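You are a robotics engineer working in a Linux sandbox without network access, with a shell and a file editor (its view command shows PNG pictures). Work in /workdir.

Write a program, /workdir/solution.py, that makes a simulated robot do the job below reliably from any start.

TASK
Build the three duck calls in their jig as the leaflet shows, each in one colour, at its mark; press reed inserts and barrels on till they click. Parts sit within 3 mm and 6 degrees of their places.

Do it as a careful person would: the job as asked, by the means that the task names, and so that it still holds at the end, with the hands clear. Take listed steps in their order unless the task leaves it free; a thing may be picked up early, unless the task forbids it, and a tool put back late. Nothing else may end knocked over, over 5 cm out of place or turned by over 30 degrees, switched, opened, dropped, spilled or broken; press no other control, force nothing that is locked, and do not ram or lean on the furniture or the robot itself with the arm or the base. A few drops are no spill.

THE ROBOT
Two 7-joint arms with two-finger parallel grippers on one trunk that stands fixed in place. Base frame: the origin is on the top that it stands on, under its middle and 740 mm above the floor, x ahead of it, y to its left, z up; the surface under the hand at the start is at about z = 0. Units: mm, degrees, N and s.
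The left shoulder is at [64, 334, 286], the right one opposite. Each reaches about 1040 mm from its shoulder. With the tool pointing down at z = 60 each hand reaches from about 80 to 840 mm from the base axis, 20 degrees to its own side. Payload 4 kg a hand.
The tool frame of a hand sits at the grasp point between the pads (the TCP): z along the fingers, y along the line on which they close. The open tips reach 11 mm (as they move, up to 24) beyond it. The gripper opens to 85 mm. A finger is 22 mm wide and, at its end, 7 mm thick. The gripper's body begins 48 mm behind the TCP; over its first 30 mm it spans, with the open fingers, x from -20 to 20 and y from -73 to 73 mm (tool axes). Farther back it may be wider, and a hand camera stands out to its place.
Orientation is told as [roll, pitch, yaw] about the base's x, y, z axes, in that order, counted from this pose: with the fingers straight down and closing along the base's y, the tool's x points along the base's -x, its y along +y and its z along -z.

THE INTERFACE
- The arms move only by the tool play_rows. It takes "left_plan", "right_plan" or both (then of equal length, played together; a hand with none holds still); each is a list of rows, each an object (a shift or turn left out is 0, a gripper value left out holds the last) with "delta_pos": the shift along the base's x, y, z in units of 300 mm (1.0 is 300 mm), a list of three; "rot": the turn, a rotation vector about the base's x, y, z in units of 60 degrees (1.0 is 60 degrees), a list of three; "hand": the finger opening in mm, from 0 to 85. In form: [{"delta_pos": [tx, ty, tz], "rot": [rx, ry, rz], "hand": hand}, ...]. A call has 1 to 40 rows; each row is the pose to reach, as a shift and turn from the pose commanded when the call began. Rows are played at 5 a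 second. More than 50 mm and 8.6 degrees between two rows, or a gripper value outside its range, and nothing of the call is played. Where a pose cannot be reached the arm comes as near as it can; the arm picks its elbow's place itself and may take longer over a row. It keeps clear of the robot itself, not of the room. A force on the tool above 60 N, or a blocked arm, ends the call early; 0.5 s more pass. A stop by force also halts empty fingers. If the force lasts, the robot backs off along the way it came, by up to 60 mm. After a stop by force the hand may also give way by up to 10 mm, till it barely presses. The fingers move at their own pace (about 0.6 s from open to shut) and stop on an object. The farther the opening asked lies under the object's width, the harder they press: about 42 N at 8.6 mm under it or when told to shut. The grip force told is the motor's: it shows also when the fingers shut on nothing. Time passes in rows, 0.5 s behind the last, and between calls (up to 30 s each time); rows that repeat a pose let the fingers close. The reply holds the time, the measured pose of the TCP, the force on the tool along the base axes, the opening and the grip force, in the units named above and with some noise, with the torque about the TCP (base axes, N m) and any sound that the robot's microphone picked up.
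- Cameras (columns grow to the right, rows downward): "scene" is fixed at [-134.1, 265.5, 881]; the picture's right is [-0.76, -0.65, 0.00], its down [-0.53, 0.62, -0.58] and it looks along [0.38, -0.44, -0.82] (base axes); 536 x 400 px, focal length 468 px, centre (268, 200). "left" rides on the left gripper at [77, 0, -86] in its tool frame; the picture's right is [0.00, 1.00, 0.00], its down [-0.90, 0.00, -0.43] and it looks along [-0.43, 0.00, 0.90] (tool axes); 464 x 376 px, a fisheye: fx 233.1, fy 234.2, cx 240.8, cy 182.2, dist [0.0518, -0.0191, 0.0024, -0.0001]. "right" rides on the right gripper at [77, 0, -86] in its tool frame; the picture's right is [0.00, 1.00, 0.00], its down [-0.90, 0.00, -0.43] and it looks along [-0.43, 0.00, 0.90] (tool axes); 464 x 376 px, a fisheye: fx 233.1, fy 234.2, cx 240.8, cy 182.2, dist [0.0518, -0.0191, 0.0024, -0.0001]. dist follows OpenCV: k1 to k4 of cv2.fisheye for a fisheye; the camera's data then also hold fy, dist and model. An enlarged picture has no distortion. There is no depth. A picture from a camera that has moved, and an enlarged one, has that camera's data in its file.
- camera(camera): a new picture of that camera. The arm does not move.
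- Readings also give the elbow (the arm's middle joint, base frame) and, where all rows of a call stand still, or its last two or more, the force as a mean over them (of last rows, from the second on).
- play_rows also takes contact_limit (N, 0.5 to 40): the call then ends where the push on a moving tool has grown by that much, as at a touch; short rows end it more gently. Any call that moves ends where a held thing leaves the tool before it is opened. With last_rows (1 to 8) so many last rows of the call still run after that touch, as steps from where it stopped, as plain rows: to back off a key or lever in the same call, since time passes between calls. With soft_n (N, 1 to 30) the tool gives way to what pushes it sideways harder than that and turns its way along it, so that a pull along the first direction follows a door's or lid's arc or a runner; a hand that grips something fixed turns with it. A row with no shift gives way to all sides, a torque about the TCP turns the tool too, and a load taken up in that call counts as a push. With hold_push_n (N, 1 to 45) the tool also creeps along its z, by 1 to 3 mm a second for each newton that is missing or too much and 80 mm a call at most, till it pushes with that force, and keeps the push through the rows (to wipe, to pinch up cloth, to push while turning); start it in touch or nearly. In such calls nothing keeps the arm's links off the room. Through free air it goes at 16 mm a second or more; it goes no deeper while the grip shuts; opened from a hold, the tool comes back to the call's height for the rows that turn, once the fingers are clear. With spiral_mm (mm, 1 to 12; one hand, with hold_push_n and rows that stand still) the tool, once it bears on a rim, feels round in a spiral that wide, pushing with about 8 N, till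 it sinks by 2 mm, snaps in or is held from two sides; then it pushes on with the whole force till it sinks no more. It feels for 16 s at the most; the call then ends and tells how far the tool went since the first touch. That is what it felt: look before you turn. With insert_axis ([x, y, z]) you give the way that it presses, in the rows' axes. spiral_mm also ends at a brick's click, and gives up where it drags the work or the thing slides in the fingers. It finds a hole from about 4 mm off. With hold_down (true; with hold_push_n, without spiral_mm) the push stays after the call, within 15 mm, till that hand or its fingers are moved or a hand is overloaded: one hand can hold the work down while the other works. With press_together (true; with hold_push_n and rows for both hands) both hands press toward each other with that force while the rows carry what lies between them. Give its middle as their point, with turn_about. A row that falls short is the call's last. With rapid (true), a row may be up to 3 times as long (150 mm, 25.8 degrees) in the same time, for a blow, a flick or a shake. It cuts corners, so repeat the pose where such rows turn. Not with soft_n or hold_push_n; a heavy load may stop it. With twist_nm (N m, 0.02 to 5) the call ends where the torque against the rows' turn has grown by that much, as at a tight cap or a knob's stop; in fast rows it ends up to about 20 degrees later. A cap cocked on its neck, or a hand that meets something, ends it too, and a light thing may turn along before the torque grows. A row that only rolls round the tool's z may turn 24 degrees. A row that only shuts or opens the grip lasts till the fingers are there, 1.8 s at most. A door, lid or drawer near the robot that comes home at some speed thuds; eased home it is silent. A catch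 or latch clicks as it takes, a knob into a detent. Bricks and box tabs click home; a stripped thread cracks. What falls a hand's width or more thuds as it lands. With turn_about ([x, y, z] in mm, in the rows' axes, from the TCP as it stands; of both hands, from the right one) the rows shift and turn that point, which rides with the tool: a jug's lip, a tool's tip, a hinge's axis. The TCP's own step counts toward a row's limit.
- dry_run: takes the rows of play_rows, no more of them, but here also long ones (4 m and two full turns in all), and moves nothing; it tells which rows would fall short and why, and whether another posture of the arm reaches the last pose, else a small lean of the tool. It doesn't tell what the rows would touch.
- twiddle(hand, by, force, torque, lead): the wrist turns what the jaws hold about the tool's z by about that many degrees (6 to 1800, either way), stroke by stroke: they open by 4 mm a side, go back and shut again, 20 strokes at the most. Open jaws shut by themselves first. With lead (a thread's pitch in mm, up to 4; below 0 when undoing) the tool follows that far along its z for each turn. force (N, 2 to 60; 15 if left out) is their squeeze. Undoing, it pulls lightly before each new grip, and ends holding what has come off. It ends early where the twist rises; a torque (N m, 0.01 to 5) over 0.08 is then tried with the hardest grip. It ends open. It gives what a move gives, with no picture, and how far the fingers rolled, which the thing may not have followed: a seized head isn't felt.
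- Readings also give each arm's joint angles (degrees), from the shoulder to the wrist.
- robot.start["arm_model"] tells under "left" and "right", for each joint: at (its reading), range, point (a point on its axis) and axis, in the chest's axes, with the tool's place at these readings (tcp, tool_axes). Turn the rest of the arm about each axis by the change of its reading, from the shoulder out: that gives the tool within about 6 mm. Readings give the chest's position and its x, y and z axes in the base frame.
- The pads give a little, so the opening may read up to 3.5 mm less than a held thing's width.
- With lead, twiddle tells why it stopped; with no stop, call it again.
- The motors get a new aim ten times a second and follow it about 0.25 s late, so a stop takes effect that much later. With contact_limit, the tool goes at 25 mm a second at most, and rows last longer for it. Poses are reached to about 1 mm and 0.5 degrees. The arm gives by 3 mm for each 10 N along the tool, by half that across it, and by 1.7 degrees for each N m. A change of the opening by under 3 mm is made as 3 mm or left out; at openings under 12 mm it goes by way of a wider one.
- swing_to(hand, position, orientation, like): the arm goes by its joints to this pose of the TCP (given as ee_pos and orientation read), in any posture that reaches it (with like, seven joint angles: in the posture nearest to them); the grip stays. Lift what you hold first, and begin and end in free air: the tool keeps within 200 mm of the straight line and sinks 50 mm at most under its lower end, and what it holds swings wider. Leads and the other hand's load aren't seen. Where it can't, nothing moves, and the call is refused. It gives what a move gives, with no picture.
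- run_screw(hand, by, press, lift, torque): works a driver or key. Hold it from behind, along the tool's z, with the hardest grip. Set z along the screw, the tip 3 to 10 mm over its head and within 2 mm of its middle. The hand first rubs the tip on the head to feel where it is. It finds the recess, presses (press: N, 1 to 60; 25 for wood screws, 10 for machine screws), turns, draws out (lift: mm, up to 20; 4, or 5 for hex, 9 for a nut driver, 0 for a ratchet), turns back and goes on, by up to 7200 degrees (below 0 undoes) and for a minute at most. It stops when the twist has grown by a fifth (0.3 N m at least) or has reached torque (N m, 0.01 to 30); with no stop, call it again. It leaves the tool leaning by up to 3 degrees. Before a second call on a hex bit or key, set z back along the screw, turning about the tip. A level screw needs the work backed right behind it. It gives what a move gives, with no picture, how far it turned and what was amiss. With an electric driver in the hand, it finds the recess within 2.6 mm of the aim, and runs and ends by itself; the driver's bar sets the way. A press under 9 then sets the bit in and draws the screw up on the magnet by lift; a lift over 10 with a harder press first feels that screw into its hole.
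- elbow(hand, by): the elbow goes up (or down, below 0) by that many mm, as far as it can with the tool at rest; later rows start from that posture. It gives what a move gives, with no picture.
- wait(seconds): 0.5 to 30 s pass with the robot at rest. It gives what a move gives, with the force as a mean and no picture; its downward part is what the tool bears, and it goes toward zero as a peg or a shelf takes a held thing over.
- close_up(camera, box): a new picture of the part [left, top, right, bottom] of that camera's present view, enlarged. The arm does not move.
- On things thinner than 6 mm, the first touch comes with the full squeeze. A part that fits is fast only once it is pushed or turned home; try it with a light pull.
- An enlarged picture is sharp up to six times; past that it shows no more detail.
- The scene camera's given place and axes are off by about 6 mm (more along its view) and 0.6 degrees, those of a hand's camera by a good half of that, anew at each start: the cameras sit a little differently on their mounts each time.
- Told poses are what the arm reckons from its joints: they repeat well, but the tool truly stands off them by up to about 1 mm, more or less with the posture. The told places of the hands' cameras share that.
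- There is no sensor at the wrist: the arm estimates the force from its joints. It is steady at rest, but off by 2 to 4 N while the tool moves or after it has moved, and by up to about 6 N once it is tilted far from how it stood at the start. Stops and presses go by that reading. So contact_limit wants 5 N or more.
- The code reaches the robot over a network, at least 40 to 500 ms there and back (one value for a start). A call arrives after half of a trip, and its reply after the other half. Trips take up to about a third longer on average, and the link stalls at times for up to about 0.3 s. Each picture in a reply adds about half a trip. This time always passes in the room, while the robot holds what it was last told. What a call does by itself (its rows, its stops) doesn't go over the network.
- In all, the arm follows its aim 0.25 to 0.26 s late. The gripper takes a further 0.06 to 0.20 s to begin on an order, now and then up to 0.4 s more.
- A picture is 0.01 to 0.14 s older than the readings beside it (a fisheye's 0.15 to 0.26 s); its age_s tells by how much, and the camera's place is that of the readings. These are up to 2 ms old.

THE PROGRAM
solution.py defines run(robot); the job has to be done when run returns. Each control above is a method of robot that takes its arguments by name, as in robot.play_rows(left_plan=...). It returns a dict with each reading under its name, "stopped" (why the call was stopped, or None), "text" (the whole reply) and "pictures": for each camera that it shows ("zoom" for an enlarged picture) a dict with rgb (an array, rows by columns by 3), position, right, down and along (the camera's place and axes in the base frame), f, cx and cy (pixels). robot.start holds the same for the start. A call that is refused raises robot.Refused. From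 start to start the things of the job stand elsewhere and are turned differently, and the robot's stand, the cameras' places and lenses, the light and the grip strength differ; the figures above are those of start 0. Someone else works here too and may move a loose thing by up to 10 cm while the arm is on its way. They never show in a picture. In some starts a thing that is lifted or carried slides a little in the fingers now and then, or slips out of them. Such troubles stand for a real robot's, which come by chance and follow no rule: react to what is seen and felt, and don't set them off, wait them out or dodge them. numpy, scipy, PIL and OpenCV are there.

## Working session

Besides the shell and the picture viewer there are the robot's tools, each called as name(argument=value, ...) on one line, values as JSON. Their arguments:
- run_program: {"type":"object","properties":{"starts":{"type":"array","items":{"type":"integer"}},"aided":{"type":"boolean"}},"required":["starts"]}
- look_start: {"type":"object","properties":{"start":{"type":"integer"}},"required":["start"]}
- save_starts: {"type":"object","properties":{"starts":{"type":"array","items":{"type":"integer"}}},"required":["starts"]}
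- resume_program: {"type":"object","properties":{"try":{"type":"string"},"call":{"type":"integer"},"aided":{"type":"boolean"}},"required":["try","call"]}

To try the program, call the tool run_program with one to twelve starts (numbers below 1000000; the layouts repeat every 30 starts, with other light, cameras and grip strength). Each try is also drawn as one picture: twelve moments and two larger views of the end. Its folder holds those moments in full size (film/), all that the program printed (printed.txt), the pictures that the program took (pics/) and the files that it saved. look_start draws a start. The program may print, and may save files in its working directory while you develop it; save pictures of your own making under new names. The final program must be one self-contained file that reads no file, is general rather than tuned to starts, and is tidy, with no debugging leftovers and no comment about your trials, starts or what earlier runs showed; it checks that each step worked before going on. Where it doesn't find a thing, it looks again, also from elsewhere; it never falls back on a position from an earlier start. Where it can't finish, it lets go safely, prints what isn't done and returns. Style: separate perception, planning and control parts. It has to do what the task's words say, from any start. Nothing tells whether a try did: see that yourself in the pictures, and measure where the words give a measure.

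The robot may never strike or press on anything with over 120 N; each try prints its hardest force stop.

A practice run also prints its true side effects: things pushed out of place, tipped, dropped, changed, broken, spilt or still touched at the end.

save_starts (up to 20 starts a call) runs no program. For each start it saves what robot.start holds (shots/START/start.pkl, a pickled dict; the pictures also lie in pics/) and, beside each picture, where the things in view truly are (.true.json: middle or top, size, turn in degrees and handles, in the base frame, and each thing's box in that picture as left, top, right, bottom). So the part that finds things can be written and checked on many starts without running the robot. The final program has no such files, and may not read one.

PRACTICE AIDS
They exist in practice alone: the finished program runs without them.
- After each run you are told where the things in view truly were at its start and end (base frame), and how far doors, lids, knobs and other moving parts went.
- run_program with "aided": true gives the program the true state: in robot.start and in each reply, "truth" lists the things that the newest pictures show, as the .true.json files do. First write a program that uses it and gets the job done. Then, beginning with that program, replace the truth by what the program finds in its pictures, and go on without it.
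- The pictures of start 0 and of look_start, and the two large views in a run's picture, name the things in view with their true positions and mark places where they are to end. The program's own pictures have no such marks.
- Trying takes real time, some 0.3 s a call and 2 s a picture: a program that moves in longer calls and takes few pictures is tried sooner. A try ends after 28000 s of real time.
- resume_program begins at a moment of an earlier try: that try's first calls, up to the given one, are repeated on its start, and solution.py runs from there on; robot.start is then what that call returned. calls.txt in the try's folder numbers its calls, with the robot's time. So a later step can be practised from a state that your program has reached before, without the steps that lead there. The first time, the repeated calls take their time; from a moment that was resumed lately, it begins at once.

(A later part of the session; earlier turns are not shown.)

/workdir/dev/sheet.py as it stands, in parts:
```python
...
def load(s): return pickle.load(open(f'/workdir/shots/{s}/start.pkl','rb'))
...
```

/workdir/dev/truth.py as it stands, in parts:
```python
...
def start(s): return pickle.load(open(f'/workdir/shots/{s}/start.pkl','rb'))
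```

```bash
cd /workdir; cat dev/truth.py; cat dev/fit0.py; cat dev/jigfit2.py; cat dev/prof.py; cat dev/ctl.py; cat dev/zs.py; cat solution.py | tail -80
```

```text
import json,pickle,numpy as np
def things(s):
    T={}
    for c in ['scene','left','right']:
        for t in json.load(open(f'/workdir/shots/{s}/pics/000_{c}.true.json'))['things']:
            T[(t['name'],tuple(t['centre']))]=t
    return list(T.values())
def start(s): return pickle.load(open(f'/workdir/shots/{s}/start.pkl','rb'))
import sys; sys.path.insert(0,'/workdir/dev')
from base import *
from scipy.optimize import least_squares
np.set_printoptions(precision=2,suppress=True,linewidth=160)
class V:
    def __init__(s,pic):
        s.pic=pic; s.img=cv2.GaussianBlur(pic['rgb'].astype(np.float32),(0,0),0.8)
        A=np.array([pic['right'],pic['down'],pic['along']]); u,_,vt=np.linalg.svd(A); s.A=u@vt; s.o=pic['position']; s.f=pic['f']; s.c=np.array([pic['cx'],pic['cy']])
    def pose(s,cal):
        return s.o+cal[:3]@s.A, cv2.Rodrigues(np.radians(cal[3:6]))[0].T@s.A
    def proj(s,P,cal):
        o,A=s.pose(cal); X=(P-o)@A.T; return s.c+s.f*(1+(cal[6] if len(cal)>6 else 0)/100)*X[:,:2]/X[:,2:]-0.5
def edges(img,uv,n,reach):
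    t=np.arange(-reach,reach+.01,.5); tan=n[:,::-1]*[1,-1]; prof=0
    for k in (-1.5,0,1.5):
        xy=(uv[:,None]+tan[:,None]*k+n[:,None]*t[None,:,None]).astype(np.float32)
        prof=prof+cv2.remap(img,xy[...,0],xy[...,1],cv2.INTER_LINEAR,borderMode=cv2.BORDER_REPLICATE)/3
    g=np.linalg.norm(prof[:,2:]-prof[:,:-2],axis=2); t=t[1:-1]
    i=np.clip(np.argmax(g*np.exp(-.5*(t/reach)**2),1),1,len(t)-2); k=np.arange(len(i))
    a,b,c=g[k,i-1],g[k,i],g[k,i+1]; d=np.clip(.5*(a-c)/np.minimum(a-2*b+c,-1e-6),-1,1)
    ok=(uv>3).all(1)&(uv<460).all(1)&(b>=a)&(b>=c)
    return t[i]+d*.5,b*ok
def circle(c,r,n=40):
    a=np.linspace(0,2*np.pi,n,endpoint=False); return np.c_[c[0]+r*np.cos(a),c[1]+r*np.sin(a),np.full(n,c[2])],np.c_[-np.sin(a),np.cos(a),0*a]
def line(a,b,n):
    a,b=np.array(a,float),np.array(b,float); t=np.linspace(.08,.92,n)[:,None]; return a+(b-a)*t,np.tile((b-a)/np.linalg.norm(b-a),(n,1))
def rect(x0,x1,y0,y1,z,n):
    c=[(x0,y0,z),(x1,y0,z),(x1,y1,z),(x0,y1,z)]; return [line(c[i],c[(i+1)%4],n) for i in range(4)]
def overlay(v,uv,off,n,w):
    im=v.pic['rgb'][:,:,::-1].copy()
    for p,k in zip(uv,w): cv2.circle(im,(p*16+.5).astype(int),10,(0,255,0) if k>0 else (255,0,255),-1,cv2.LINE_AA,4)
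    return im
def bundle(views,model,x,calof,reaches,prior=None,thr=4):
    for reach in reaches:
        M=[]
        for i,v in enumerate(views):
            P,T,keep=model(x,i,None); uv=v.proj(P,calof(x,i)); d=v.proj(P+T*.1,calof(x,i))-uv; d/=np.linalg.norm(d,axis=1)[:,None]+1e-12; n=d[:,::-1]*[1,-1]
            off,g=edges(v.img,uv,n,reach); M.append((uv+n*off[:,None],n,(g>thr)*1.,keep))
        def res(x):
            r=[((v.proj(model(x,i,M[i][3])[0],calof(x,i))-M[i][0])*M[i][1]).sum(1)*M[i][2] for i,v in enumerate(views)]
            return np.concatenate(r+([prior(x)] if prior else []))
        s=least_squares(res,x,loss='cauchy',f_scale=max(.4,reach/6),max_nfev=12); x=s.x
    r=res(x); print('median res',np.median(np.abs(r[r!=0])))
    ims=[overlay(v,v.proj(model(x,i,M[i][3])[0],calof(x,i)),None,None,M[i][2]) for i,v in enumerate(views)]
    return x,ims
def show(ims,nc=3,name='a'):
    ims=list(ims)
    while len(ims)%nc: ims.append(np.zeros_like(ims[0]))
    cv2.imwrite(f'/workdir/view/{name}.png',np.vstack([np.hstack(ims[i:i+nc]) for i in range(0,len(ims),nc)]))
from fit0 import *
def jigpts(x,o,keep):
    cx,cy,yaw,z=x[:4]; S=[]
    for k in (-1,0,1):
        S.append(circle((0,k*85,z),16.4,48)); S+=rect(-44,-28,k*85-17,k*85+17,z+.1,8)
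    S+=rect(-49.6,33.6,-134.6,134.6,z,20)
    P=np.vstack([s[0] for s in S]); T=np.vstack([s[1] for s in S]); R=Rot.from_euler('z',yaw,degrees=True).as_matrix()
    P=P@R.T+[cx,cy,0]; T=T@R.T
    if keep is None:
        keep=np.ones(len(P),bool); nrm=np.cross(T,[0,0,1]); keep[-80:]=(((o-P)*nrm).sum(1)<0)[-80:]
    return P[keep],T[keep],keep
if __name__=='__main__':
  for run,idx,x0 in [('010_start4',range(9),[357.7,34.3,-.2,22]),('010_start4',range(6),[357.7,34.3,-.2,22]),('010_start4',[15,16],[357.7,34.3,-.2,22]),('008_start0',range(5),[362,-77,-1,22])]:
    Z=pickle.load(open(f'/workdir/runs/{run}/zooms.pkl','rb')); views=[V(Z[i]) for i in idx]
    if 'start0' in run:
        from jig0 import guess; x0=guess(views[1])
    for ff in (1,0):
        x=np.r_[x0,np.zeros(7)]
        x,ims=bundle(views,lambda x,i,k:jigpts(np.r_[x[:3],22],views[i].o,k),x,lambda x,i:x[4:]*[1,1,1,1,1,1,ff],[12,8,5,3,3,2],lambda x:x[4:]/[3,3,3,.4,.4,.4,1]*.3)
        print(run,list(idx),x)
    if run=='008_start0' or len(views)==9 or len(views)==2: pass
from fit0 import *
import json
N=48; A_=np.linspace(0,2*np.pi,N,endpoint=False)
def lathe(prof):
    V_=np.vstack([np.c_[r*np.cos(A_),r*np.sin(A_),np.full(N,z)] for r,z in prof])
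    return V_,[np.arange(i*N,(i+2)*N) for i in range(len(prof)-1)]
def contour(v,cal,Vw,pieces,gap=4):
    uv=v.proj(Vw,cal).astype(np.float32); mask=np.zeros((464,464),np.uint8); I=[];J=[];T=[]
    for p in pieces:
        h=p[cv2.convexHull(uv[p],returnPoints=False)[:,0]]; cv2.fillConvexPoly(mask,(uv[h]*16).round().astype(np.int32),1,8,4)
        for a,b in zip(h,np.roll(h,-1)):
            n=int(np.ceil(np.linalg.norm(uv[a]-uv[b])/gap))
            for k in range(n): I.append(a);J.append(b);T.append((k+.5)/n)
    I,J,T=np.array(I),np.array(J),np.array(T)[:,None]; p=uv[I]*(1-T)+uv[J]*T; d=uv[J]-uv[I]; d/=np.linalg.norm(d,axis=1)[:,None]; n=d[:,::-1]*[1,-1]
    q=np.clip((p+n*1.5).round().astype(int),0,463); ok=np.nonzero(mask[q[:,1],q[:,0]]==0)[0]
    _,u=np.unique((p[ok]/3).astype(int),axis=0,return_index=True); ok=ok[u]
    return I[ok],J[ok],T[ok]
def mk(views,cals,shape,pose):
    def model(x,i,keep):
        V_,pieces=shape(x); R,t=pose(x,i); Vw=V_@R.T+t
        if keep is None: keep=contour(views[i],cals[i],Vw,pieces)
        I,J,T=keep; d=Vw[J]-Vw[I]
        return Vw[I]*(1-T)+Vw[J]*T,d/(np.linalg.norm(d,axis=1)[:,None]+1e-9),keep
    return model
C4={'right':np.array([1.03,.4,-4.2,.02,-.07,.57]),'left':np.array([4.73,-2.21,-.54,-.07,-.37,.21])}; C0=np.array([-3.72,-.07,-1.5,.53,.22,-.65])
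Z=pickle.load(open('/workdir/runs/010_start4/zooms.pkl','rb')); Z0=pickle.load(open('/workdir/runs/008_start0/zooms.pkl','rb'))
def png(run,n):
    d=json.load(open(f'/workdir/runs/{run}/pics/{n}_zoom.json')); d={k:(np.array(v) if isinstance(v,list) else v) for k,v in d.items()}; d['rgb']=cv2.imread(f'/workdir/runs/{run}/pics/{n}_zoom.png')[:,:,::-1].copy(); return d
if __name__=='__main__':
    out=[]
    views=[V(png('007_start0','006')),V(png('007_start0','018')),V(Z[21]),V(Z[22])]; cals=[C0,C0,C4['left'],C4['left']]
    zs=[0,1,4,10,16,22,28,34,40,45,48,48,54,55,55,73,74]; rs=[15,16,16,16,15.5,14,12.5,12.5,14,15.5,15.5,13,13,12,9.5,9.5,8.7]
    x=np.r_[rs,zs,[394,133]*2,[324,313]*2]; x0=x.copy(); K=len(zs)
    sh=lambda x: lathe(list(zip(x[:K],x[K:2*K])))
    m=mk(views,cals,sh,lambda x,i:(np.eye(3),np.r_[x[2*K+2*i:2*K+2*i+2],0]))
    wz=np.array([30,3,30,30,30,30,30,30,30,3,1,1,1,1,1,1,1.])
    x,ims=bundle(views,m,x,lambda x,i:cals[i],[14,10,6,4,3,3],lambda x:np.r_[(x-x0)[:K]*.5,(x-x0)[K:2*K]*wz,10*(x[K+10]-x[K+11]),10*(x[K+13]-x[K+14])])
    print(np.c_[x[:K],x[K:2*K]].round(1).tolist(),x[2*K:]); out+=[ims[0],ims[3]]
    views=[V(Z[i]) for i in (9,10,11,12)]+[V(Z0[5]),V(Z0[8])]; cals=[C4['right']]*4+[C0]*2
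    zs=[0,.8,7,7,8,14,20,26,32,38,44,50,56,62,67,71,75,79,82,84,85]; rs=[12,12.7,12.7,15.5,16,16.5,17,17,17,16.7,16.2,15.5,14.6,13.5,13,13.3,14.3,14.6,14,13,11.5]
    K=len(zs); x=np.r_[rs,zs,[278,-198,-114]*3,455,-168,66,182,-281,-69,216,-407,-87]; x0=x.copy()
    def pose(x,i):
        a,b,c=x[2*K+3*i:2*K+3*i+3]; R=Rot.from_euler('yz',[92,c],degrees=True).as_matrix(); return R,np.array([a,b,16])-R[:,2]*42.5
    m=mk(views,cals,sh,pose); wz=np.full(K,30.); wz[[1,2,3,4,-2]]=1; wz[[0,-1]]=1
    x,ims=bundle(views,m,x,lambda x,i:cals[i],[14,10,6,4,3,3],lambda x:np.r_[(x-x0)[:K]*.5,(x-x0)[K:2*K]*wz,10*(x[K+2]-x[K+3]),30*(x[K]+x[2*K-1]-85)])
    print(np.c_[x[:K],x[K:2*K]].round(1).tolist(),x[2*K:]); out+=[ims[0]]
    views=[V(Z[13]),V(Z[14]),V(png('007_start0','024'))]; cals=[C4['right']]*2+[C0]; K=2
    x=np.r_[16,16,0,14,268,-302,268,-302,407,-283.]
    x,ims=bundle(views,mk(views,cals,sh,lambda x,i:(np.eye(3),np.r_[x[2*K+2*i:2*K+2*i+2],0])),x,lambda x,i:cals[i],[14,10,6,4,3,3],lambda x:np.r_[30*x[2],30*(x[0]-x[1])]); print(x)
    out+=[ims[0]]+[Z[i]['rgb'][:,:,::-1] for i in (25,26)]
    show(out)
import sys; sys.path.insert(0,'/workdir/dev')
from base import *
np.set_printoptions(precision=0,suppress=True,linewidth=160)
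log=pickle.load(open('runs/009_start4/log.pkl','rb'))
def track(h,q,p0,R0_,p,R,par):
    q=np.array(q,float); rv=Rot.from_matrix(R@R0_.T).as_rotvec(); p=np.array(p,float)
    n=max(1,int(np.ceil(max(np.linalg.norm(p-p0)/40,np.degrees(np.linalg.norm(rv))/7.5))))*2
    for i in range(1,n+1):
        pt=p0+(p-p0)*i/n; Rt=cv2.Rodrigues(rv*i/n)[0]@R0_
        for it in range(2):
            pts,ax,t,Q=fk(h,q); J=np.r_[np.cross(ax,t-pts).T/1000,ax.T]
            e=np.r_[(pt-t)/1000,cv2.Rodrigues(Rt@Q.T)[0].ravel()]
            Ji=J.T@np.linalg.inv(J@J.T+1e-4*np.eye(6))
            mid=LIM.mean(1); half=(LIM[:,1]-LIM[:,0])/2; u=(q-mid)/half
            g=-par[0]*np.sign(u)*np.abs(u)**par[1]
            q=q+np.degrees(Ji@e+(np.eye(7)-Ji@J)@g)
            q=np.clip(q,LIM[:,0],LIM[:,1])
    return q
for par in [(0,1),(0.02,1),(0.05,3),(0.2,7),(0.1,1)]:
    E=[]
    for h,q0,p0,R0_,p,o,q in log:
        qq=track(h,q0,p0,R0_,p,rpy2R(o),par); E.append(np.abs(qq-q).max())
    print(par,np.array(E))
import pickle,cv2,numpy as np,sys
Z=pickle.load(open(sys.argv[1]+'/zooms.pkl','rb')); idx=[int(i) for i in sys.argv[2].split(',')]
ims=[]
for i in idx:
    im=Z[i]['rgb'][:,:,::-1].copy(); cv2.putText(im,f"{i} {Z[i].get('tag','')}",(4,14),0,.5,(255,0,255),1); ims.append(im)
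nc=3
while len(ims)%nc: ims.append(np.zeros_like(ims[0]))
cv2.imwrite('/workdir/view/a.png',np.vstack([np.hstack(ims[i:i+nc]) for i in range(0,len(ims),nc)]))
        return r
    def camat(s,cam,pitch,yaw,roll=0):
        R=rpy2R([roll,pitch,yaw]); r=s.go(np.array(cam)-R@CAM_P,R,hold=2)
        print(s.hand,r['stopped'],s.p,r[s.hand+'_orientation'],r[s.hand+'_joint angles'],list(r.get('pictures',{})))
        return s.pic()
    def pic(s):
        r=s.robot.camera(camera=s.hand); p=r['pictures'][s.hand]; return p
    def zoom(s,pic,P,size,tag=''):
        z=zoom(s.robot,s.hand,pic,P,size); z['hand']=s.hand; z['tcp']=s.p; z['R']=s.R; z['tag']=tag; z['P']=P; z['q']=s.st['r'][s.hand+'_joint angles']
        s.st.setdefault('z',[]).append(z); pickle.dump(s.st['z'],open('zooms.pkl','wb')); return z
AXES={'left':np.array([[0,0,-1],[0,1,0],[0,0,1],[0,1,0],[0,0,1],[0,1,0],[0,0,1.]]),'right':np.array([[0,0,1],[0,1,0],[0,0,-1],[0,1,0],[0,0,-1],[0,1,0],[0,0,-1.]])}
def PTS(h):
    s=1 if h=='left' else -1
    return np.array([[60,330*s,157.6],[60,335.4*s,285.9],[60,341.7*s,496.3],[60,335.3*s,706.7],[60,329*s,915.1],[60,328.8*s,1021],[60,328.65*s,1188.4],[60,328.65*s,1330.5]])
LIM=np.array([[-175,175],[-126,126],[-175,175],[2,145],[-175,175],[-117,117],[-175,175.]])
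def fk(h,q):
    R=np.eye(3); t=np.zeros(3); pts=[]; axs=[]; P=PTS(h)
    for p,a,qi in zip(P,AXES[h],q):
        pts.append(R@p+t); axs.append(R@a)
        Q=cv2.Rodrigues(a*np.radians(qi))[0]
        t=t+R@(p-Q@p); R=R@Q
    return np.array(pts),np.array(axs),R@P[7]+t,R@np.diag([-1.,-1,1])
def natural(h,p,R):
    from scipy.optimize import least_squares
    s=-1 if h=='left' else 1
    w=np.array(p)-309.5*R[:,2]; az=np.degrees(np.arctan2(w[1]+330*s,w[0]-60))
    best=None
    for q7 in (-90,90):
        def f(q):
            _,_,t,Q=fk(h,q); return np.r_[t-p,200*cv2.Rodrigues(Q@R.T)[0].ravel(),0.05*q[2]]
        r=least_squares(f,[s*az,20,0,90,0,70,q7],bounds=LIM.T)
        if best is None or r.cost<best.cost: best=r
    return best.x,best.cost
def brief(A,tag=''):
    r=A.st['r']; h=A.hand
    extra={k:v for k,v in r.items() if not k.startswith(('left_','right_','chest','pictures','text','stopped','clock','truth')) and 'allow' not in k}
    print(tag,'t%.0f'%r['clock'],np.round(A.p,1).tolist(),r[h+'_orientation'],'F',r[h+'_wrist_force'],'w',r[h+'_grip_width'],r[h+'_grasp_force'],(r['stopped'] or '')[:70],extra or '')
def sw(A,p,o,like=None):
    q=natural(A.hand,np.array(p,float),rpy2R(o))[0] if like is None else like
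    A.st['r']=A.robot.swing_to(hand=A.hand,position=p,orientation=o,like=[float(v) for v in q])
def snap(A,off=(0,0,30),size=110,tag=''):
    pic=dict(A.robot.start['pictures'][A.hand]); R=A.R; R1=rpy2R(A.robot.start[A.hand+'_orientation']) if 'pic0' not in A.st else None
    pic=A.pic(); return A.zoom(pic,A.p+A.R@np.array(off),size,tag)
def run(robot):
    st={'r':robot.start}; L=Arm(robot,'left',st); A=Arm(robot,'right',st)
    sw(L,[330,300,350],[0,0,90]); sw(A,[350,-300,350],[0,0,-60])
    A.go([350,-150,330],rpy2R([0,0,0])); A.go([350,-200,330],rpy2R([0,-60,60]))
    A.go([350,-200,330],rpy2R([0,-64,80]))
    for g,yaw in ((85,90),(85,180),(20,90)):
        L.go([350,200,200],rpy2R([0,0,yaw]),grip=g,hold=4); pic=A.pic(); z=A.zoom(pic,[350,200,310],330,'hand'); brief(L); brief(A)
    A.go([350,-200,330],rpy2R([0,0,0])); A.go([350,-300,350],rpy2R([0,0,-60]))
    H=np.array([357.5,-50,0]); up=lambda z: np.array([0,0,z])
    def fine(A,p,Y): A.go(p,Y,hold=1); A.go(p,Y,hold=1)
    def spiral(A,f,tag,**kw):
        st['r']=robot.play_rows(**{A.hand+'_plan':[{'delta_pos':[0,0,0]}]*3},hold_push_n=f,**kw); brief(A,tag)
    Y=rpy2R([0,0,90]); B=np.array([480,33,0])
    L.go(B+up(150),Y,grip=45); L.go(B+up(82),Y,hold=1); L.go(B+up(82),Y,grip=0,hold=4)
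    L.go(B+up(180),Y); L.go(H+up(180),Y); fine(L,H+up(110),Y); spiral(L,8,'bell',spiral_mm=3)
    L.go(L.p,grip=45,hold=3); L.go(L.p+up(80),hold=1)
    B=np.array([499,-34,0])
    L.go(B+up(130),Y,grip=50); L.go(B+up(26),Y,hold=1); L.go(B+up(26),Y,grip=0,hold=4); L.go(B+up(150),Y); L.go(H+up(150),Y)
    fine(L,H+up(98)+[2.5,0,0],Y); spiral(L,8,'band',spiral_mm=3)
    L.go(L.p,grip=50,hold=3); L.go(L.p+up(80),hold=1); L.go([330,300,350],Y)
    Y=rpy2R([0,0,-12]); B=np.array([512,312,0])
    sw(L,[400,250,350],[0,0,-12],[-40,30,-70,85,30,85,140])
    L.go(B+up(130),Y,grip=32); L.go(B+up(51),Y,hold=1); L.go(B+up(51),Y,grip=20,hold=2); L.go(B+up(51),Y,grip=0,hold=4); brief(L,'insert'); L.go(B+up(100),Y,step=10); L.go(B+up(180),Y)
    Y=rpy2R([0,0,20]); L.go(H+up(180),Y); fine(L,H+up(134)+[2.5,1,0],Y); spiral(L,8,'insert',spiral_mm=3)
    for f in (14,20,26): spiral(L,f,'press %d'%f)
    L.go(L.p+up(4),Y,hold=3); brief(L,'pull'); L.go(L.p-up(4),Y,hold=3); brief(L,'back')
    L.go(L.p,rpy2R([0,0,0]),ang=3,hold=3); brief(L,'twist'); print(st['r']['left_ft_torque'])
    L.go(L.p,grip=35,hold=3); L.go(L.p+up(70),hold=1); snap(L,(0,0,70),90,tag='done'); L.go([330,200,300],rpy2R([0,0,66]))
    a=np.array([np.cos(np.radians(66)),np.sin(np.radians(66)),0]); G=np.array([454.7,-167.5,16])-a*9
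    Y=rpy2R([0,45,66]); P=G-Y[:,2]*14.5
    L.go(P+up(200),Y,grip=55); L.go(P-Y[:,2]*60,Y,hold=1); L.go(P,Y,hold=1); L.go(P,Y,grip=0,hold=4); L.go(P+up(200),Y)
    Y=rpy2R([0,-45,0]); T=H+up(33.5)-Y[:,2]*14.5
    L.go(T+up(200),Y); fine(L,T+up(140)+[2.5,0,0],Y)
    L.go(L.p-up(85),Y,step=4,contact_limit=6); brief(L,'down')
    spiral(L,8,'barrel',spiral_mm=3,insert_axis=[0,0,-1])
    for f in (14,20,26,35): spiral(L,f,'press %d'%f,spiral_mm=1,insert_axis=[0,0,-1])
    L.go(L.p,grip=60,hold=3); L.go(L.p-Y[:,2]*60,Y,hold=1); snap(L,(0,0,70),170,tag='done')
```

```bash
cd /workdir; python3 dev/zs.py runs/014_start4 0,1,2,3,4; cat runs/014_start4/printed.txt | cut -c1-260; cat shots/4/pics/000_scene.true.json | head -c 2500; ls start0/pics
```

```text
 t19 [349.5, 200.1, 200.0] [0.2, 0.3, 89.9] F [0.8, 1.3, -0.6] w 85.1 0.1  
 t19 [350.5, -200.2, 330.5] [0.0, -64.0, 79.9] F [0.1, -1.0, -1.5] w 85.1 0.0  
 t24 [350.2, 199.9, 200.0] [-0.3, -0.1, -180.0] F [0.2, 2.4, -1.0] w 85.1 0.1  
 t24 [350.5, -200.3, 330.5] [-0.1, -64.0, 79.9] F [0.2, -1.0, -1.5] w 85.1 0.0  
 t29 [350.0, 199.7, 200.2] [0.4, 0.0, 90.1] F [0.2, 0.7, -1.3] w 20.4 0.0  
 t29 [350.5, -200.3, 330.6] [-0.1, -64.0, 79.9] F [0.2, -1.1, -1.3] w 85.1 0.0  
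bell t66 [356.8, -49.1, 89.9] [-0.6, 0.9, 88.6] F [-1.0, -3.0, 7.7] w 18.9 38.7  {'the left tool went since the first touch': [-1.3, 1.7, -0.3]}
band t91 [358.3, -47.9, 82.1] [0.0, 0.8, 89.7] F [1.2, 0.9, 1.5] w 31.4 38.4 stopped in row 3 (left hand): it sank and bears again, or is held from {'the left tool went since the first touch': [-1.2, 2.5, -6.1]}
insert t110 [511.4, 311.7, 51.1] [0.1, 0.0, -12.0] F [0.5, 0.4, 2.0] w 15.9 38.7  
insert t136 [359.7, -51.0, 129.2] [0.0, -0.3, 21.2] F [2.7, 3.1, 7.2] w 15.9 38.8  {'the left tool went since the first touch': [-1.3, -1.1, -0.1]}
press 14 t137 [359.7, -51.7, 129.1] [-0.3, -0.3, 20.2] F [2.8, 4.6, 13.8] w 15.9 38.7  
press 20 t139 [360.0, -51.9, 128.9] [-0.3, -0.4, 20.2] F [1.8, 4.0, 17.9] w 15.9 39.0  
press 26 t140 [361.0, -52.8, 128.5] [-0.5, -0.5, 20.2] F [1.2, 4.4, 26.1] w 15.9 38.4  
pull t142 [360.8, -52.6, 128.7] [-0.3, 0.0, 20.2] F [2.1, 3.1, 18.7] w 15.9 38.7  
back t143 [361.2, -53.1, 128.6] [0.0, -0.2, 19.8] F [1.2, 3.7, 26.2] w 15.9 38.9  
twist t146 [361.5, -53.2, 128.6] [0.3, -0.3, 0.2] F [0.9, 3.3, 26.3] w 15.9 39.1  
[-0.21, -0.08, -0.15]
down t172 [350.4, -50.4, 167.3] [-0.3, -45.0, 0.2] F [1.8, 1.4, 0.8] w 33.3 38.7 stopped in row 7 (left hand): the force on the tool changed by as much 
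barrel t177 [349.8, -50.5, 126.9] [0.7, -45.1, -0.4] F [0.3, 0.9, 2.9] w 33.3 38.7 stopped in row 3 (left hand): it sank and bears again, or is held from {'the left tool went since the first touch': [0.1, 0.8, -40.1]}
press 14 t194 [350.9, -51.6, 126.4] [0.5, -45.4, 0.9] F [2.4, 1.7, 8.5] w 33.3 38.4  {'the left tool went since the first touch': [1.0, -0.8, -0.3]}
press 20 t212 [350.8, -51.7, 126.3] [0.4, -45.3, 0.0] F [2.9, 0.6, 7.5] w 33.3 38.9  {'the left tool went since the first touch': [-0.1, -0.2, 0.0]}
press 26 t228 [350.4, -52.1, 126.3] [0.6, -45.5, -0.2] F [3.0, 0.3, 8.3] w 33.3 38.9  {'the left tool went since the first touch': [-0.6, -0.3, 0.0]}
press 35 t246 [350.8, -52.3, 126.3] [0.5, -45.3, -0.3] F [1.2, 1.1, 7.9] w 33.3 38.8  {'the left tool went since the first touch': [0.2, -0.1, 0.0]}
{"time_s": 0.0, "things": [{"name": "orange call bell", "centre": [126.0, 180.0, 37.0], "size": [32.0, 32.0, 74.0], "yaw": -2.0, "tilt": 0, "foot_top_z": [0.0, 74.0], "box": [266, 283, 272, 305]}, {"name": "brass band", "centre": [499.0, -34.0, 7.0], "size": [32.0, 32.0, 14.0], "yaw": -80.0, "tilt": 0, "foot_top_z": [0.0, 14.0], "box": [227, 196, 236, 204]}, {"name": "green call bell", "centre": [324.0, 313.0, 37.0], "size": [32.0, 32.0, 74.0], "yaw": -63.0, "tilt": 0, "foot_top_z": [0.0, 74.0], "box": [182, 272, 194, 293]}, {"name": "brass band", "centre": [268.0, -302.0, 7.0], "size": [32.0, 32.0, 14.0], "yaw": 70.0, "tilt": 0, "foot_top_z": [0.0, 14.0], "box": [327, 189, 336, 198]}, {"name": "white call bell", "centre": [480.0, 33.0, 37.0], "size": [32.0, 32.0, 74.0], "yaw": 73.0, "tilt": 0, "foot_top_z": [0.0, 74.0]}, {"name": "brass band", "centre": [156.0, -280.0, 7.0], "size": [32.0, 32.0, 14.0], "yaw": -166.0, "tilt": 0, "foot_top_z": [0.0, 14.0], "box": [348, 208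, 358, 217]}, {"name": "orange reed insert", "centre": [493.0, 218.0, 39.0], "size": [16.0, 16.0, 70.0], "yaw": -102.0, "tilt": 0, "foot_top_z": [4.0, 74.0], "box": [173, 226, 179, 240]}, {"name": "orange call barrel", "centre": [137.0, 26.0, 16.0], "size": [34.0, 34.0, 85.0], "yaw": -14.0, "tilt": 92, "foot_top_z": [-2.0, 34.0], "box": [287, 253, 309, 277]}, {"name": "green reed insert", "centre": [502.0, 265.0, 39.0], "size": [16.0, 16.0, 70.0], "yaw": -102.0, "tilt": 0, "foot_top_z": [4.0, 74.0], "box": [159, 233, 166, 247]}, {"name": "green call barrel", "centre": [278.0, -198.0, 16.0], "size": [34.0, 34.0, 85.0], "yaw": -114.0, "tilt": 92, "foot_top_z": [-2.0, 34.0], "box": [298, 198, 323, 212]}, {"name": "white reed insert", "centre": [512.0, 312.0, 39.0], "size": [16.0, 16.0, 70.0], "yaw": -102.0, "tilt": 0, "foot_top_z": [4.0, 74.0], "box": [145, 239, 152, 253]}, {"name": "white call barrel", "centre": [455.0, -168.0, 16.0], "size": [34.0, 34.0, 85.0], "yaw": 66.0, "tilt": 92, "foot_top_z": [-2.0, 34.0], "box": [254, 178, 279, 192]}, {"name": "reed block", "centre": [502.0, 265.0, 10.0], "size": [150.0, 45.0, 20.0], "yaw": -102.0, "tilt": 0, "foot_top_z": [0.0, 20.0], "box": [139, 231, 188, 264]}, {"name": "duck call set leaflet", "centre": [661.0, 31.0, 133.0], "size": [420.0, 193.0, 265.0], "yaw": -90.0, "tilt": 0, "foot_top_z": [0.0, 265.0], "box": [115, 97, 247, 234]}]}000_left.json
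000_left.png
000_right.json
000_right.png
000_scene.json
000_scene.png
```

View /workdir/view/a.png

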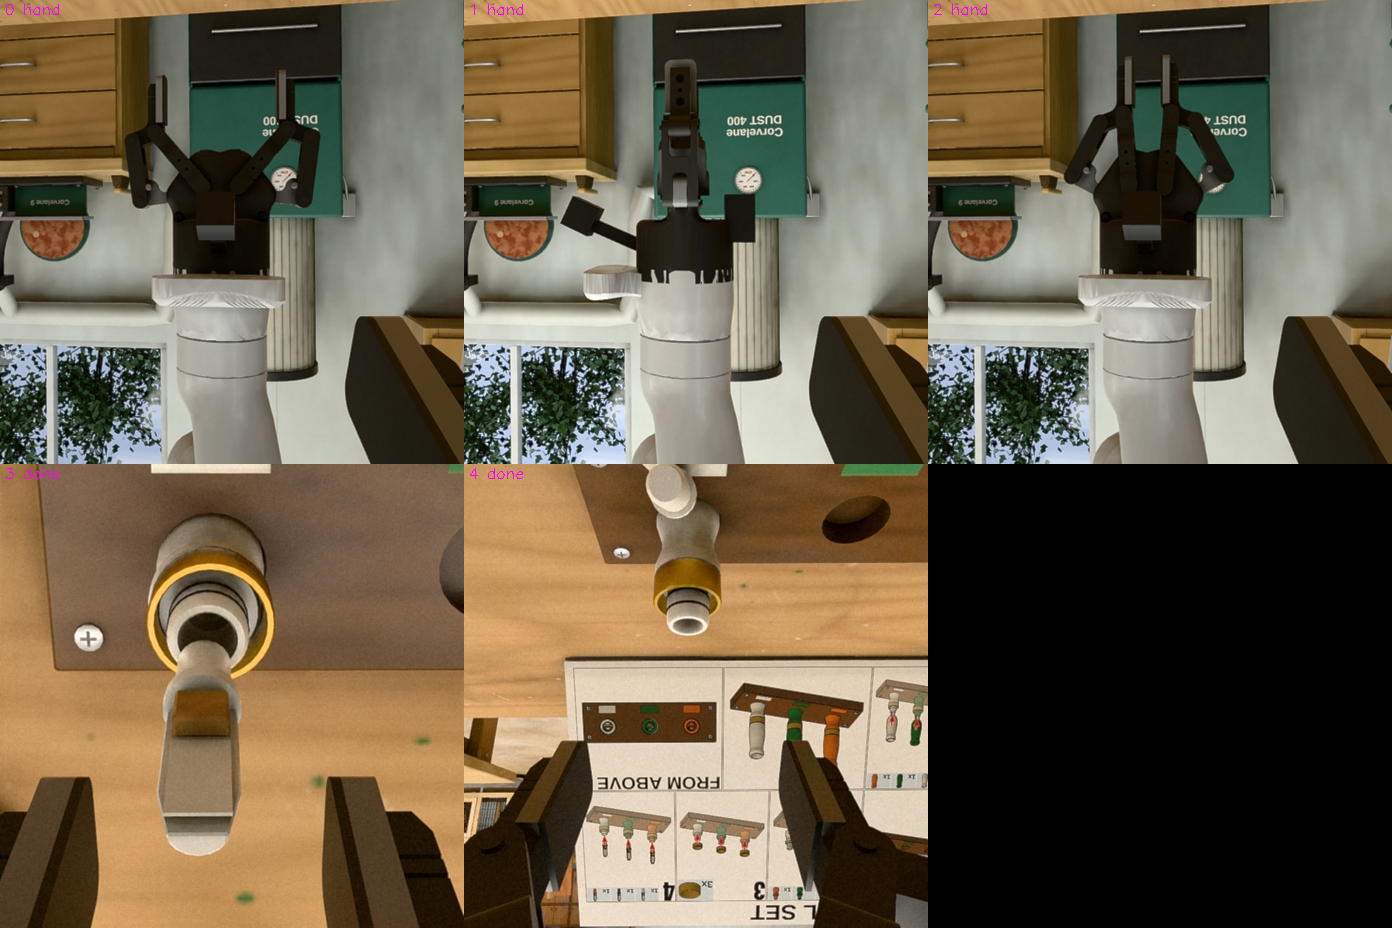

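View /workdir/start0/pics/000_scene.png

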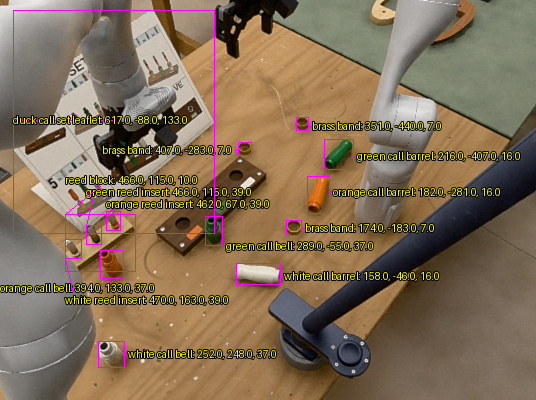

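```bash
cd /workdir
python3 - <<'E'
import sys; sys.path.insert(0,'dev')
from truth import *
np.set_printoptions(precision=1,suppress=True,linewidth=170)
s=start(4)
print([k for k in s]); print(s['arm_model']['left']); print(s['chest position'],s['chest axes'])
print({k:(v if k!='rgb' else v.shape) for k,v in s['pictures']['left'].items()})
for i in range(30):
    s=start(i); print(i,np.array(s['left_ee_pos']),np.array(s['left_orientation']),np.array(s['right_ee_pos']),np.array(s['right_orientation']),np.array(s['chest position']),np.round(s['pictures']['scene']['position']),round(s['pictures']['left']['f']),round(s['pictures']['right']['f']))
E
```

```text
['stopped', 'text', 'clock', 'left_ee_pos', 'left_orientation', 'left_wrist_force', 'left_ft_torque', 'left_grip_width', 'left_grasp_force', 'left_joint angles', 'left_elbow', 'right_ee_pos', 'right_orientation', 'right_wrist_force', 'right_ft_torque', 'right_grip_width', 'right_grasp_force', 'right_joint angles', 'right_elbow', 'chest position', 'chest axes', 'pictures', 'arm_model']
{'at': [-8.81, 16.21, -38.68, 96.94, 10.66, 70.44, 147.73], 'range': [[-175.0, 175.0], [-126.0, 126.0], [-175.0, 175.0], [2.0, 145.0], [-175.0, 175.0], [-117.0, 117.0], [-175.0, 175.0]], 'point': [[60.0, 330.0, -128.3], [59.2, 335.3, 0.0], [116.2, 350.6, 202.1], [171.2, 354.1, 405.2], [334.4, 243.5, 337.0], [418.7, 190.0, 301.8], [419.0, 189.6, 134.4]], 'axis': [[0.0, 0.0, -1.0], [-0.1532, 0.9882, 0.0], [0.2758, 0.0428, 0.9603], [0.4734, 0.8634, -0.1744], [0.7971, -0.5042, -0.3323], [0.5346, 0.8451, 0.0001], [0.0023, -0.0014, -1.0]], 'slides': [False, False, False, False, False, False, False], 'tcp': [419.3, 189.4, -7.7], 'tool_axes': [[-1.0, 0.0008, -0.0023], [0.0008, 1.0, -0.0014], [0.0023, -0.0014, -1.0]]}
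[-0.1, 0.0, 285.9] [[1.0, -0.0002, 0.0], [0.0002, 1.0, 0.0], [0.0, 0.0, 1.0]]
{'position': array([343.7, 188.9, 364.5]), 'right': array([ 0.,  1., -0.]), 'down': array([ 0.9, -0. ,  0.4]), 'along': array([ 0.4, -0. , -0.9]), 'f': 233.1, 'cx': 240.8, 'cy': 182.2, 'fy': 234.2, 'dist': array([ 0.1, -0. ,  0. , -0. ]), 'model': 'fisheye', 'age_s': 0.212, 'rgb': (376, 464, 3)}
0 [376.5  -5.5 254.7] [0. 0. 0.] [ 367.6 -277.8  342.2] [ 0.3  0.  -0.1] [ -0.1   0.  285.9] [-134.  266.  881.] 233 233
1 [536.8  85.2 279. ] [ 0.  -0.1 -0.1] [ 422.4 -341.9  256.7] [ 0.1  0.  -0.2] [ -0.2  -0.2 285.8] [-484. -973. 1392.] 233 233
2 [475.7 335.5 342.9] [ 0.  -0.1 -0.1] [ 446.8 -109.6  254.7] [0. 0. 0.] [ -0.1  -0.  285.9] [-125. -414.  893.] 233 233
3 [414.5 198.6 270.7] [ 0.   0.1 -0.1] [ 500.3 -211.2  249.5] [0. 0. 0.] [ -0.2   0.  285.9] [-107. -311.  910.] 233 233
4 [419.3 189.3 277.9] [-0.1 -0.1 -0.1] [ 473.7 -266.1  348.1] [0.  0.  0.1] [ -0.1   0.  285.9] [-512.  859. 1369.] 233 233
5 [458.8 291.6 340.2] [ 0.  -0.1  0. ] [375.3 -26.3 263.2] [ 0.   0.  -0.1] [ -0.1   0.  285.9] [ -684. -1061.  1183.] 233 233
6 [490.5 392.4 324.7] [0. 0. 0.] [452.7 -81.9 308.9] [-0.1  0.   0. ] [ -0.    0.1 285.7] [ -83. 1038.  912.] 233 233
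7 [449.  428.8 269.3] [-0.1  0.   0. ] [459.2 -23.5 243.3] [ 0.   0.  -0.1] [ -0.1  -0.  285.8] [-141. -471.  910.] 233 233
8 [538.5 409.8 275.2] [0. 0. 0.] [ 442.8 -123.6  245.8] [0. 0. 0.] [  0.1  -0.1 286. ] [-362. -714. 1558.] 233 233
9 [440.  132.6 344.1] [0.1 0.1 0. ] [ 490.1 -235.3  267.9] [ 0.  -0.1 -0.1] [ -0.    0.1 285.8] [ -515. -1086.  1296.] 233 233
10 [472.7 468.8 323.1] [0. 0. 0.] [376.1   5.5 246.4] [0. 0. 0.] [ -0.1   0.1 285.8] [-358. -534.  692.] 233 233
11 [452.2  83.4 318.1] [0. 0. 0.] [ 483.4 -248.1  288.3] [ 0.1  0.  -0.1] [  0.   -0.1 285.8] [-271. -664. 1045.] 233 233
12 [459.2  29.6 253.3] [ 0.  -0.1  0. ] [ 451.4 -384.5  332. ] [0. 0. 0.] [  0.    0.  285.9] [  79. -880.  596.] 233 233
13 [456.   62.8 278. ] [0. 0. 0.] [ 415.1 -351.1  326.3] [ 0.  -0.1  0. ] [  0.    0.1 285.8] [-307.  442.  624.] 233 233
14 [439.1 136.7 300.1] [0. 0. 0.] [ 426.4 -172.   314.4] [0.1 0.  0.1] [  0.1  -0.  285.8] [-26. 389. 836.] 233 233
15 [443.  122.7 267. ] [0. 0. 0.] [ 413.8 -201.   350.1] [0. 0. 0.] [ -0.    0.  285.7] [-224.  403.  809.] 233 233
16 [461.8 594.5 243.9] [-0.1  0.  -0.1] [375.3  31.8 295.8] [-0.1  0.  -0.1] [ -0.1  -0.  285.7] [-159.  124. 1053.] 233 233
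17 [510.1 364.7 315.9] [ 0.  -0.1 -0.1] [452.4 -82.5 310.8] [ 0.   0.  -0.1] [  0.1   0.1 286. ] [-213. -355.  802.] 233 233
18 [369.3  72.2 330.9] [ 0.  -0.1  0. ] [ 367.9 -275.2  344.3] [0. 0. 0.] [ -0.   -0.1 285.7] [-128. -584.  946.] 233 233
19 [443.8 120.3 261. ] [0. 0. 0.] [ 495.6 -223.   258.2] [ 0.   0.  -0.1] [ -0.   -0.  285.8] [ -62. -444.  897.] 233 233
20 [376.1  11.  274.8] [-0.1 -0.1  0. ] [ 446.7 -369.6  294.7] [0. 0. 0.] [  0.1   0.1 286. ] [  94. -685.  783.] 233 233
21 [411.5 204.3 305.4] [ 0.   0.  -0.1] [450.8 -92.1 283.4] [-0.1  0.  -0.1] [  0.1  -0.1 285.9] [ 83. 702. 678.] 233 233
22 [445.6 115.5 267. ] [ 0.  -0.1  0. ] [ 455.4 -296.5  331.1] [ 0.  -0.1 -0.1] [ -0.    0.1 285.9] [-107.  352.  962.] 233 233
23 [464.8 280.6 278.2] [-0.1 -0.1  0. ] [ 432.9 -154.5  340.9] [0. 0. 0.] [  0.1  -0.2 285.6] [ -709. -1163.  1605.] 233 233
24 [536.7  86.  278. ] [0. 0. 0.] [ 365.5 -280.7  336.5] [ 0.  -0.1 -0.1] [  0.1   0.3 285.9] [-388.  411. 1195.] 233 233
25 [368.2  77.  325.2] [0. 0. 0.] [ 423.4 -340.5  312.6] [0. 0. 0.] [  0.1  -0.1 285.7] [-202. -413.  822.] 233 233
26 [364.5 494.1 347.1] [0. 0. 0.] [372.4  50.3 341.2] [0.1 0.  0.1] [ -0.1   0.1 285.7] [-339. -462.  673.] 233 233
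27 [465.1 281.5 277.1] [0. 0. 0.] [452.7 -80.7 290.2] [0. 0. 0.] [  0.2  -0.  285.8] [-240. -327.  869.] 233 233
28 [407.7 212.6 315.5] [0. 0. 0.] [ 436.7 -144.1  343.1] [0. 0. 0.] [  0.1  -0.  285.7] [  69. -793.  632.] 233 233
29 [536.5  85.8 276.5] [ 0.   0.  -0.1] [ 441.6 -317.   311.2] [0. 0. 0.] [ -0.   -0.  285.8] [-107.  480.  847.] 233 233
```

```bash
cd /workdir; python3 dev/zs.py runs/010_start4 9,13,21,23,25,26; python3 - <<'E'
import pickle
for r in ['010_start4','011_start4','012_start4']:
    Z=pickle.load(open(f'runs/{r}/zooms.pkl','rb')); print(r,[(i,z['tag'],round(z['f'])) for i,z in enumerate(Z)])
E
```

```text
010_start4 [(0, 'jig', 401), (1, 'jig', 366), (2, 'jig', 403), (3, 'jig', 400), (4, 'jig', 403), (5, 'jig', 401), (6, 'hole', 1063), (7, 'hole', 1053), (8, 'hole', 1064), (9, 'barrel', 922), (10, 'barrel', 923), (11, 'barrel', 922), (12, 'barrel', 931), (13, 'band', 1731), (14, 'band', 1731), (15, 'jig', 401), (16, 'jig', 371), (17, 'jig', 370), (18, 'jig', 371), (19, 'jig', 369), (20, 'bell', 908), (21, 'bell', 1490), (22, 'bell', 1152), (23, 'insert', 1522), (24, 'insert', 1503), (25, 'insert', 1215), (26, 'block', 574)]
011_start4 [(0, 'fingers85', 286), (1, 'fingers50', 286), (2, 'fingers32', 286), (3, 'fingers16', 287), (4, 'fingers0', 286), (5, 'open', 516), (6, 'hover', 697), (7, 'seated', 606), (8, 'done', 848), (9, 'band hover', 512), (10, 'done', 840)]
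012_start4 [(0, 'band hover', 512), (1, 'done', 764), (2, 'pre', 730), (3, 'insert hover', 778), (4, 'insert in', 778), (5, 'done', 730), (6, 'pre', 688), (7, 'barrel hover', 284), (8, 'barrel hover', 520), (9, 'barrel in', 522), (10, 'done', 404)]
```

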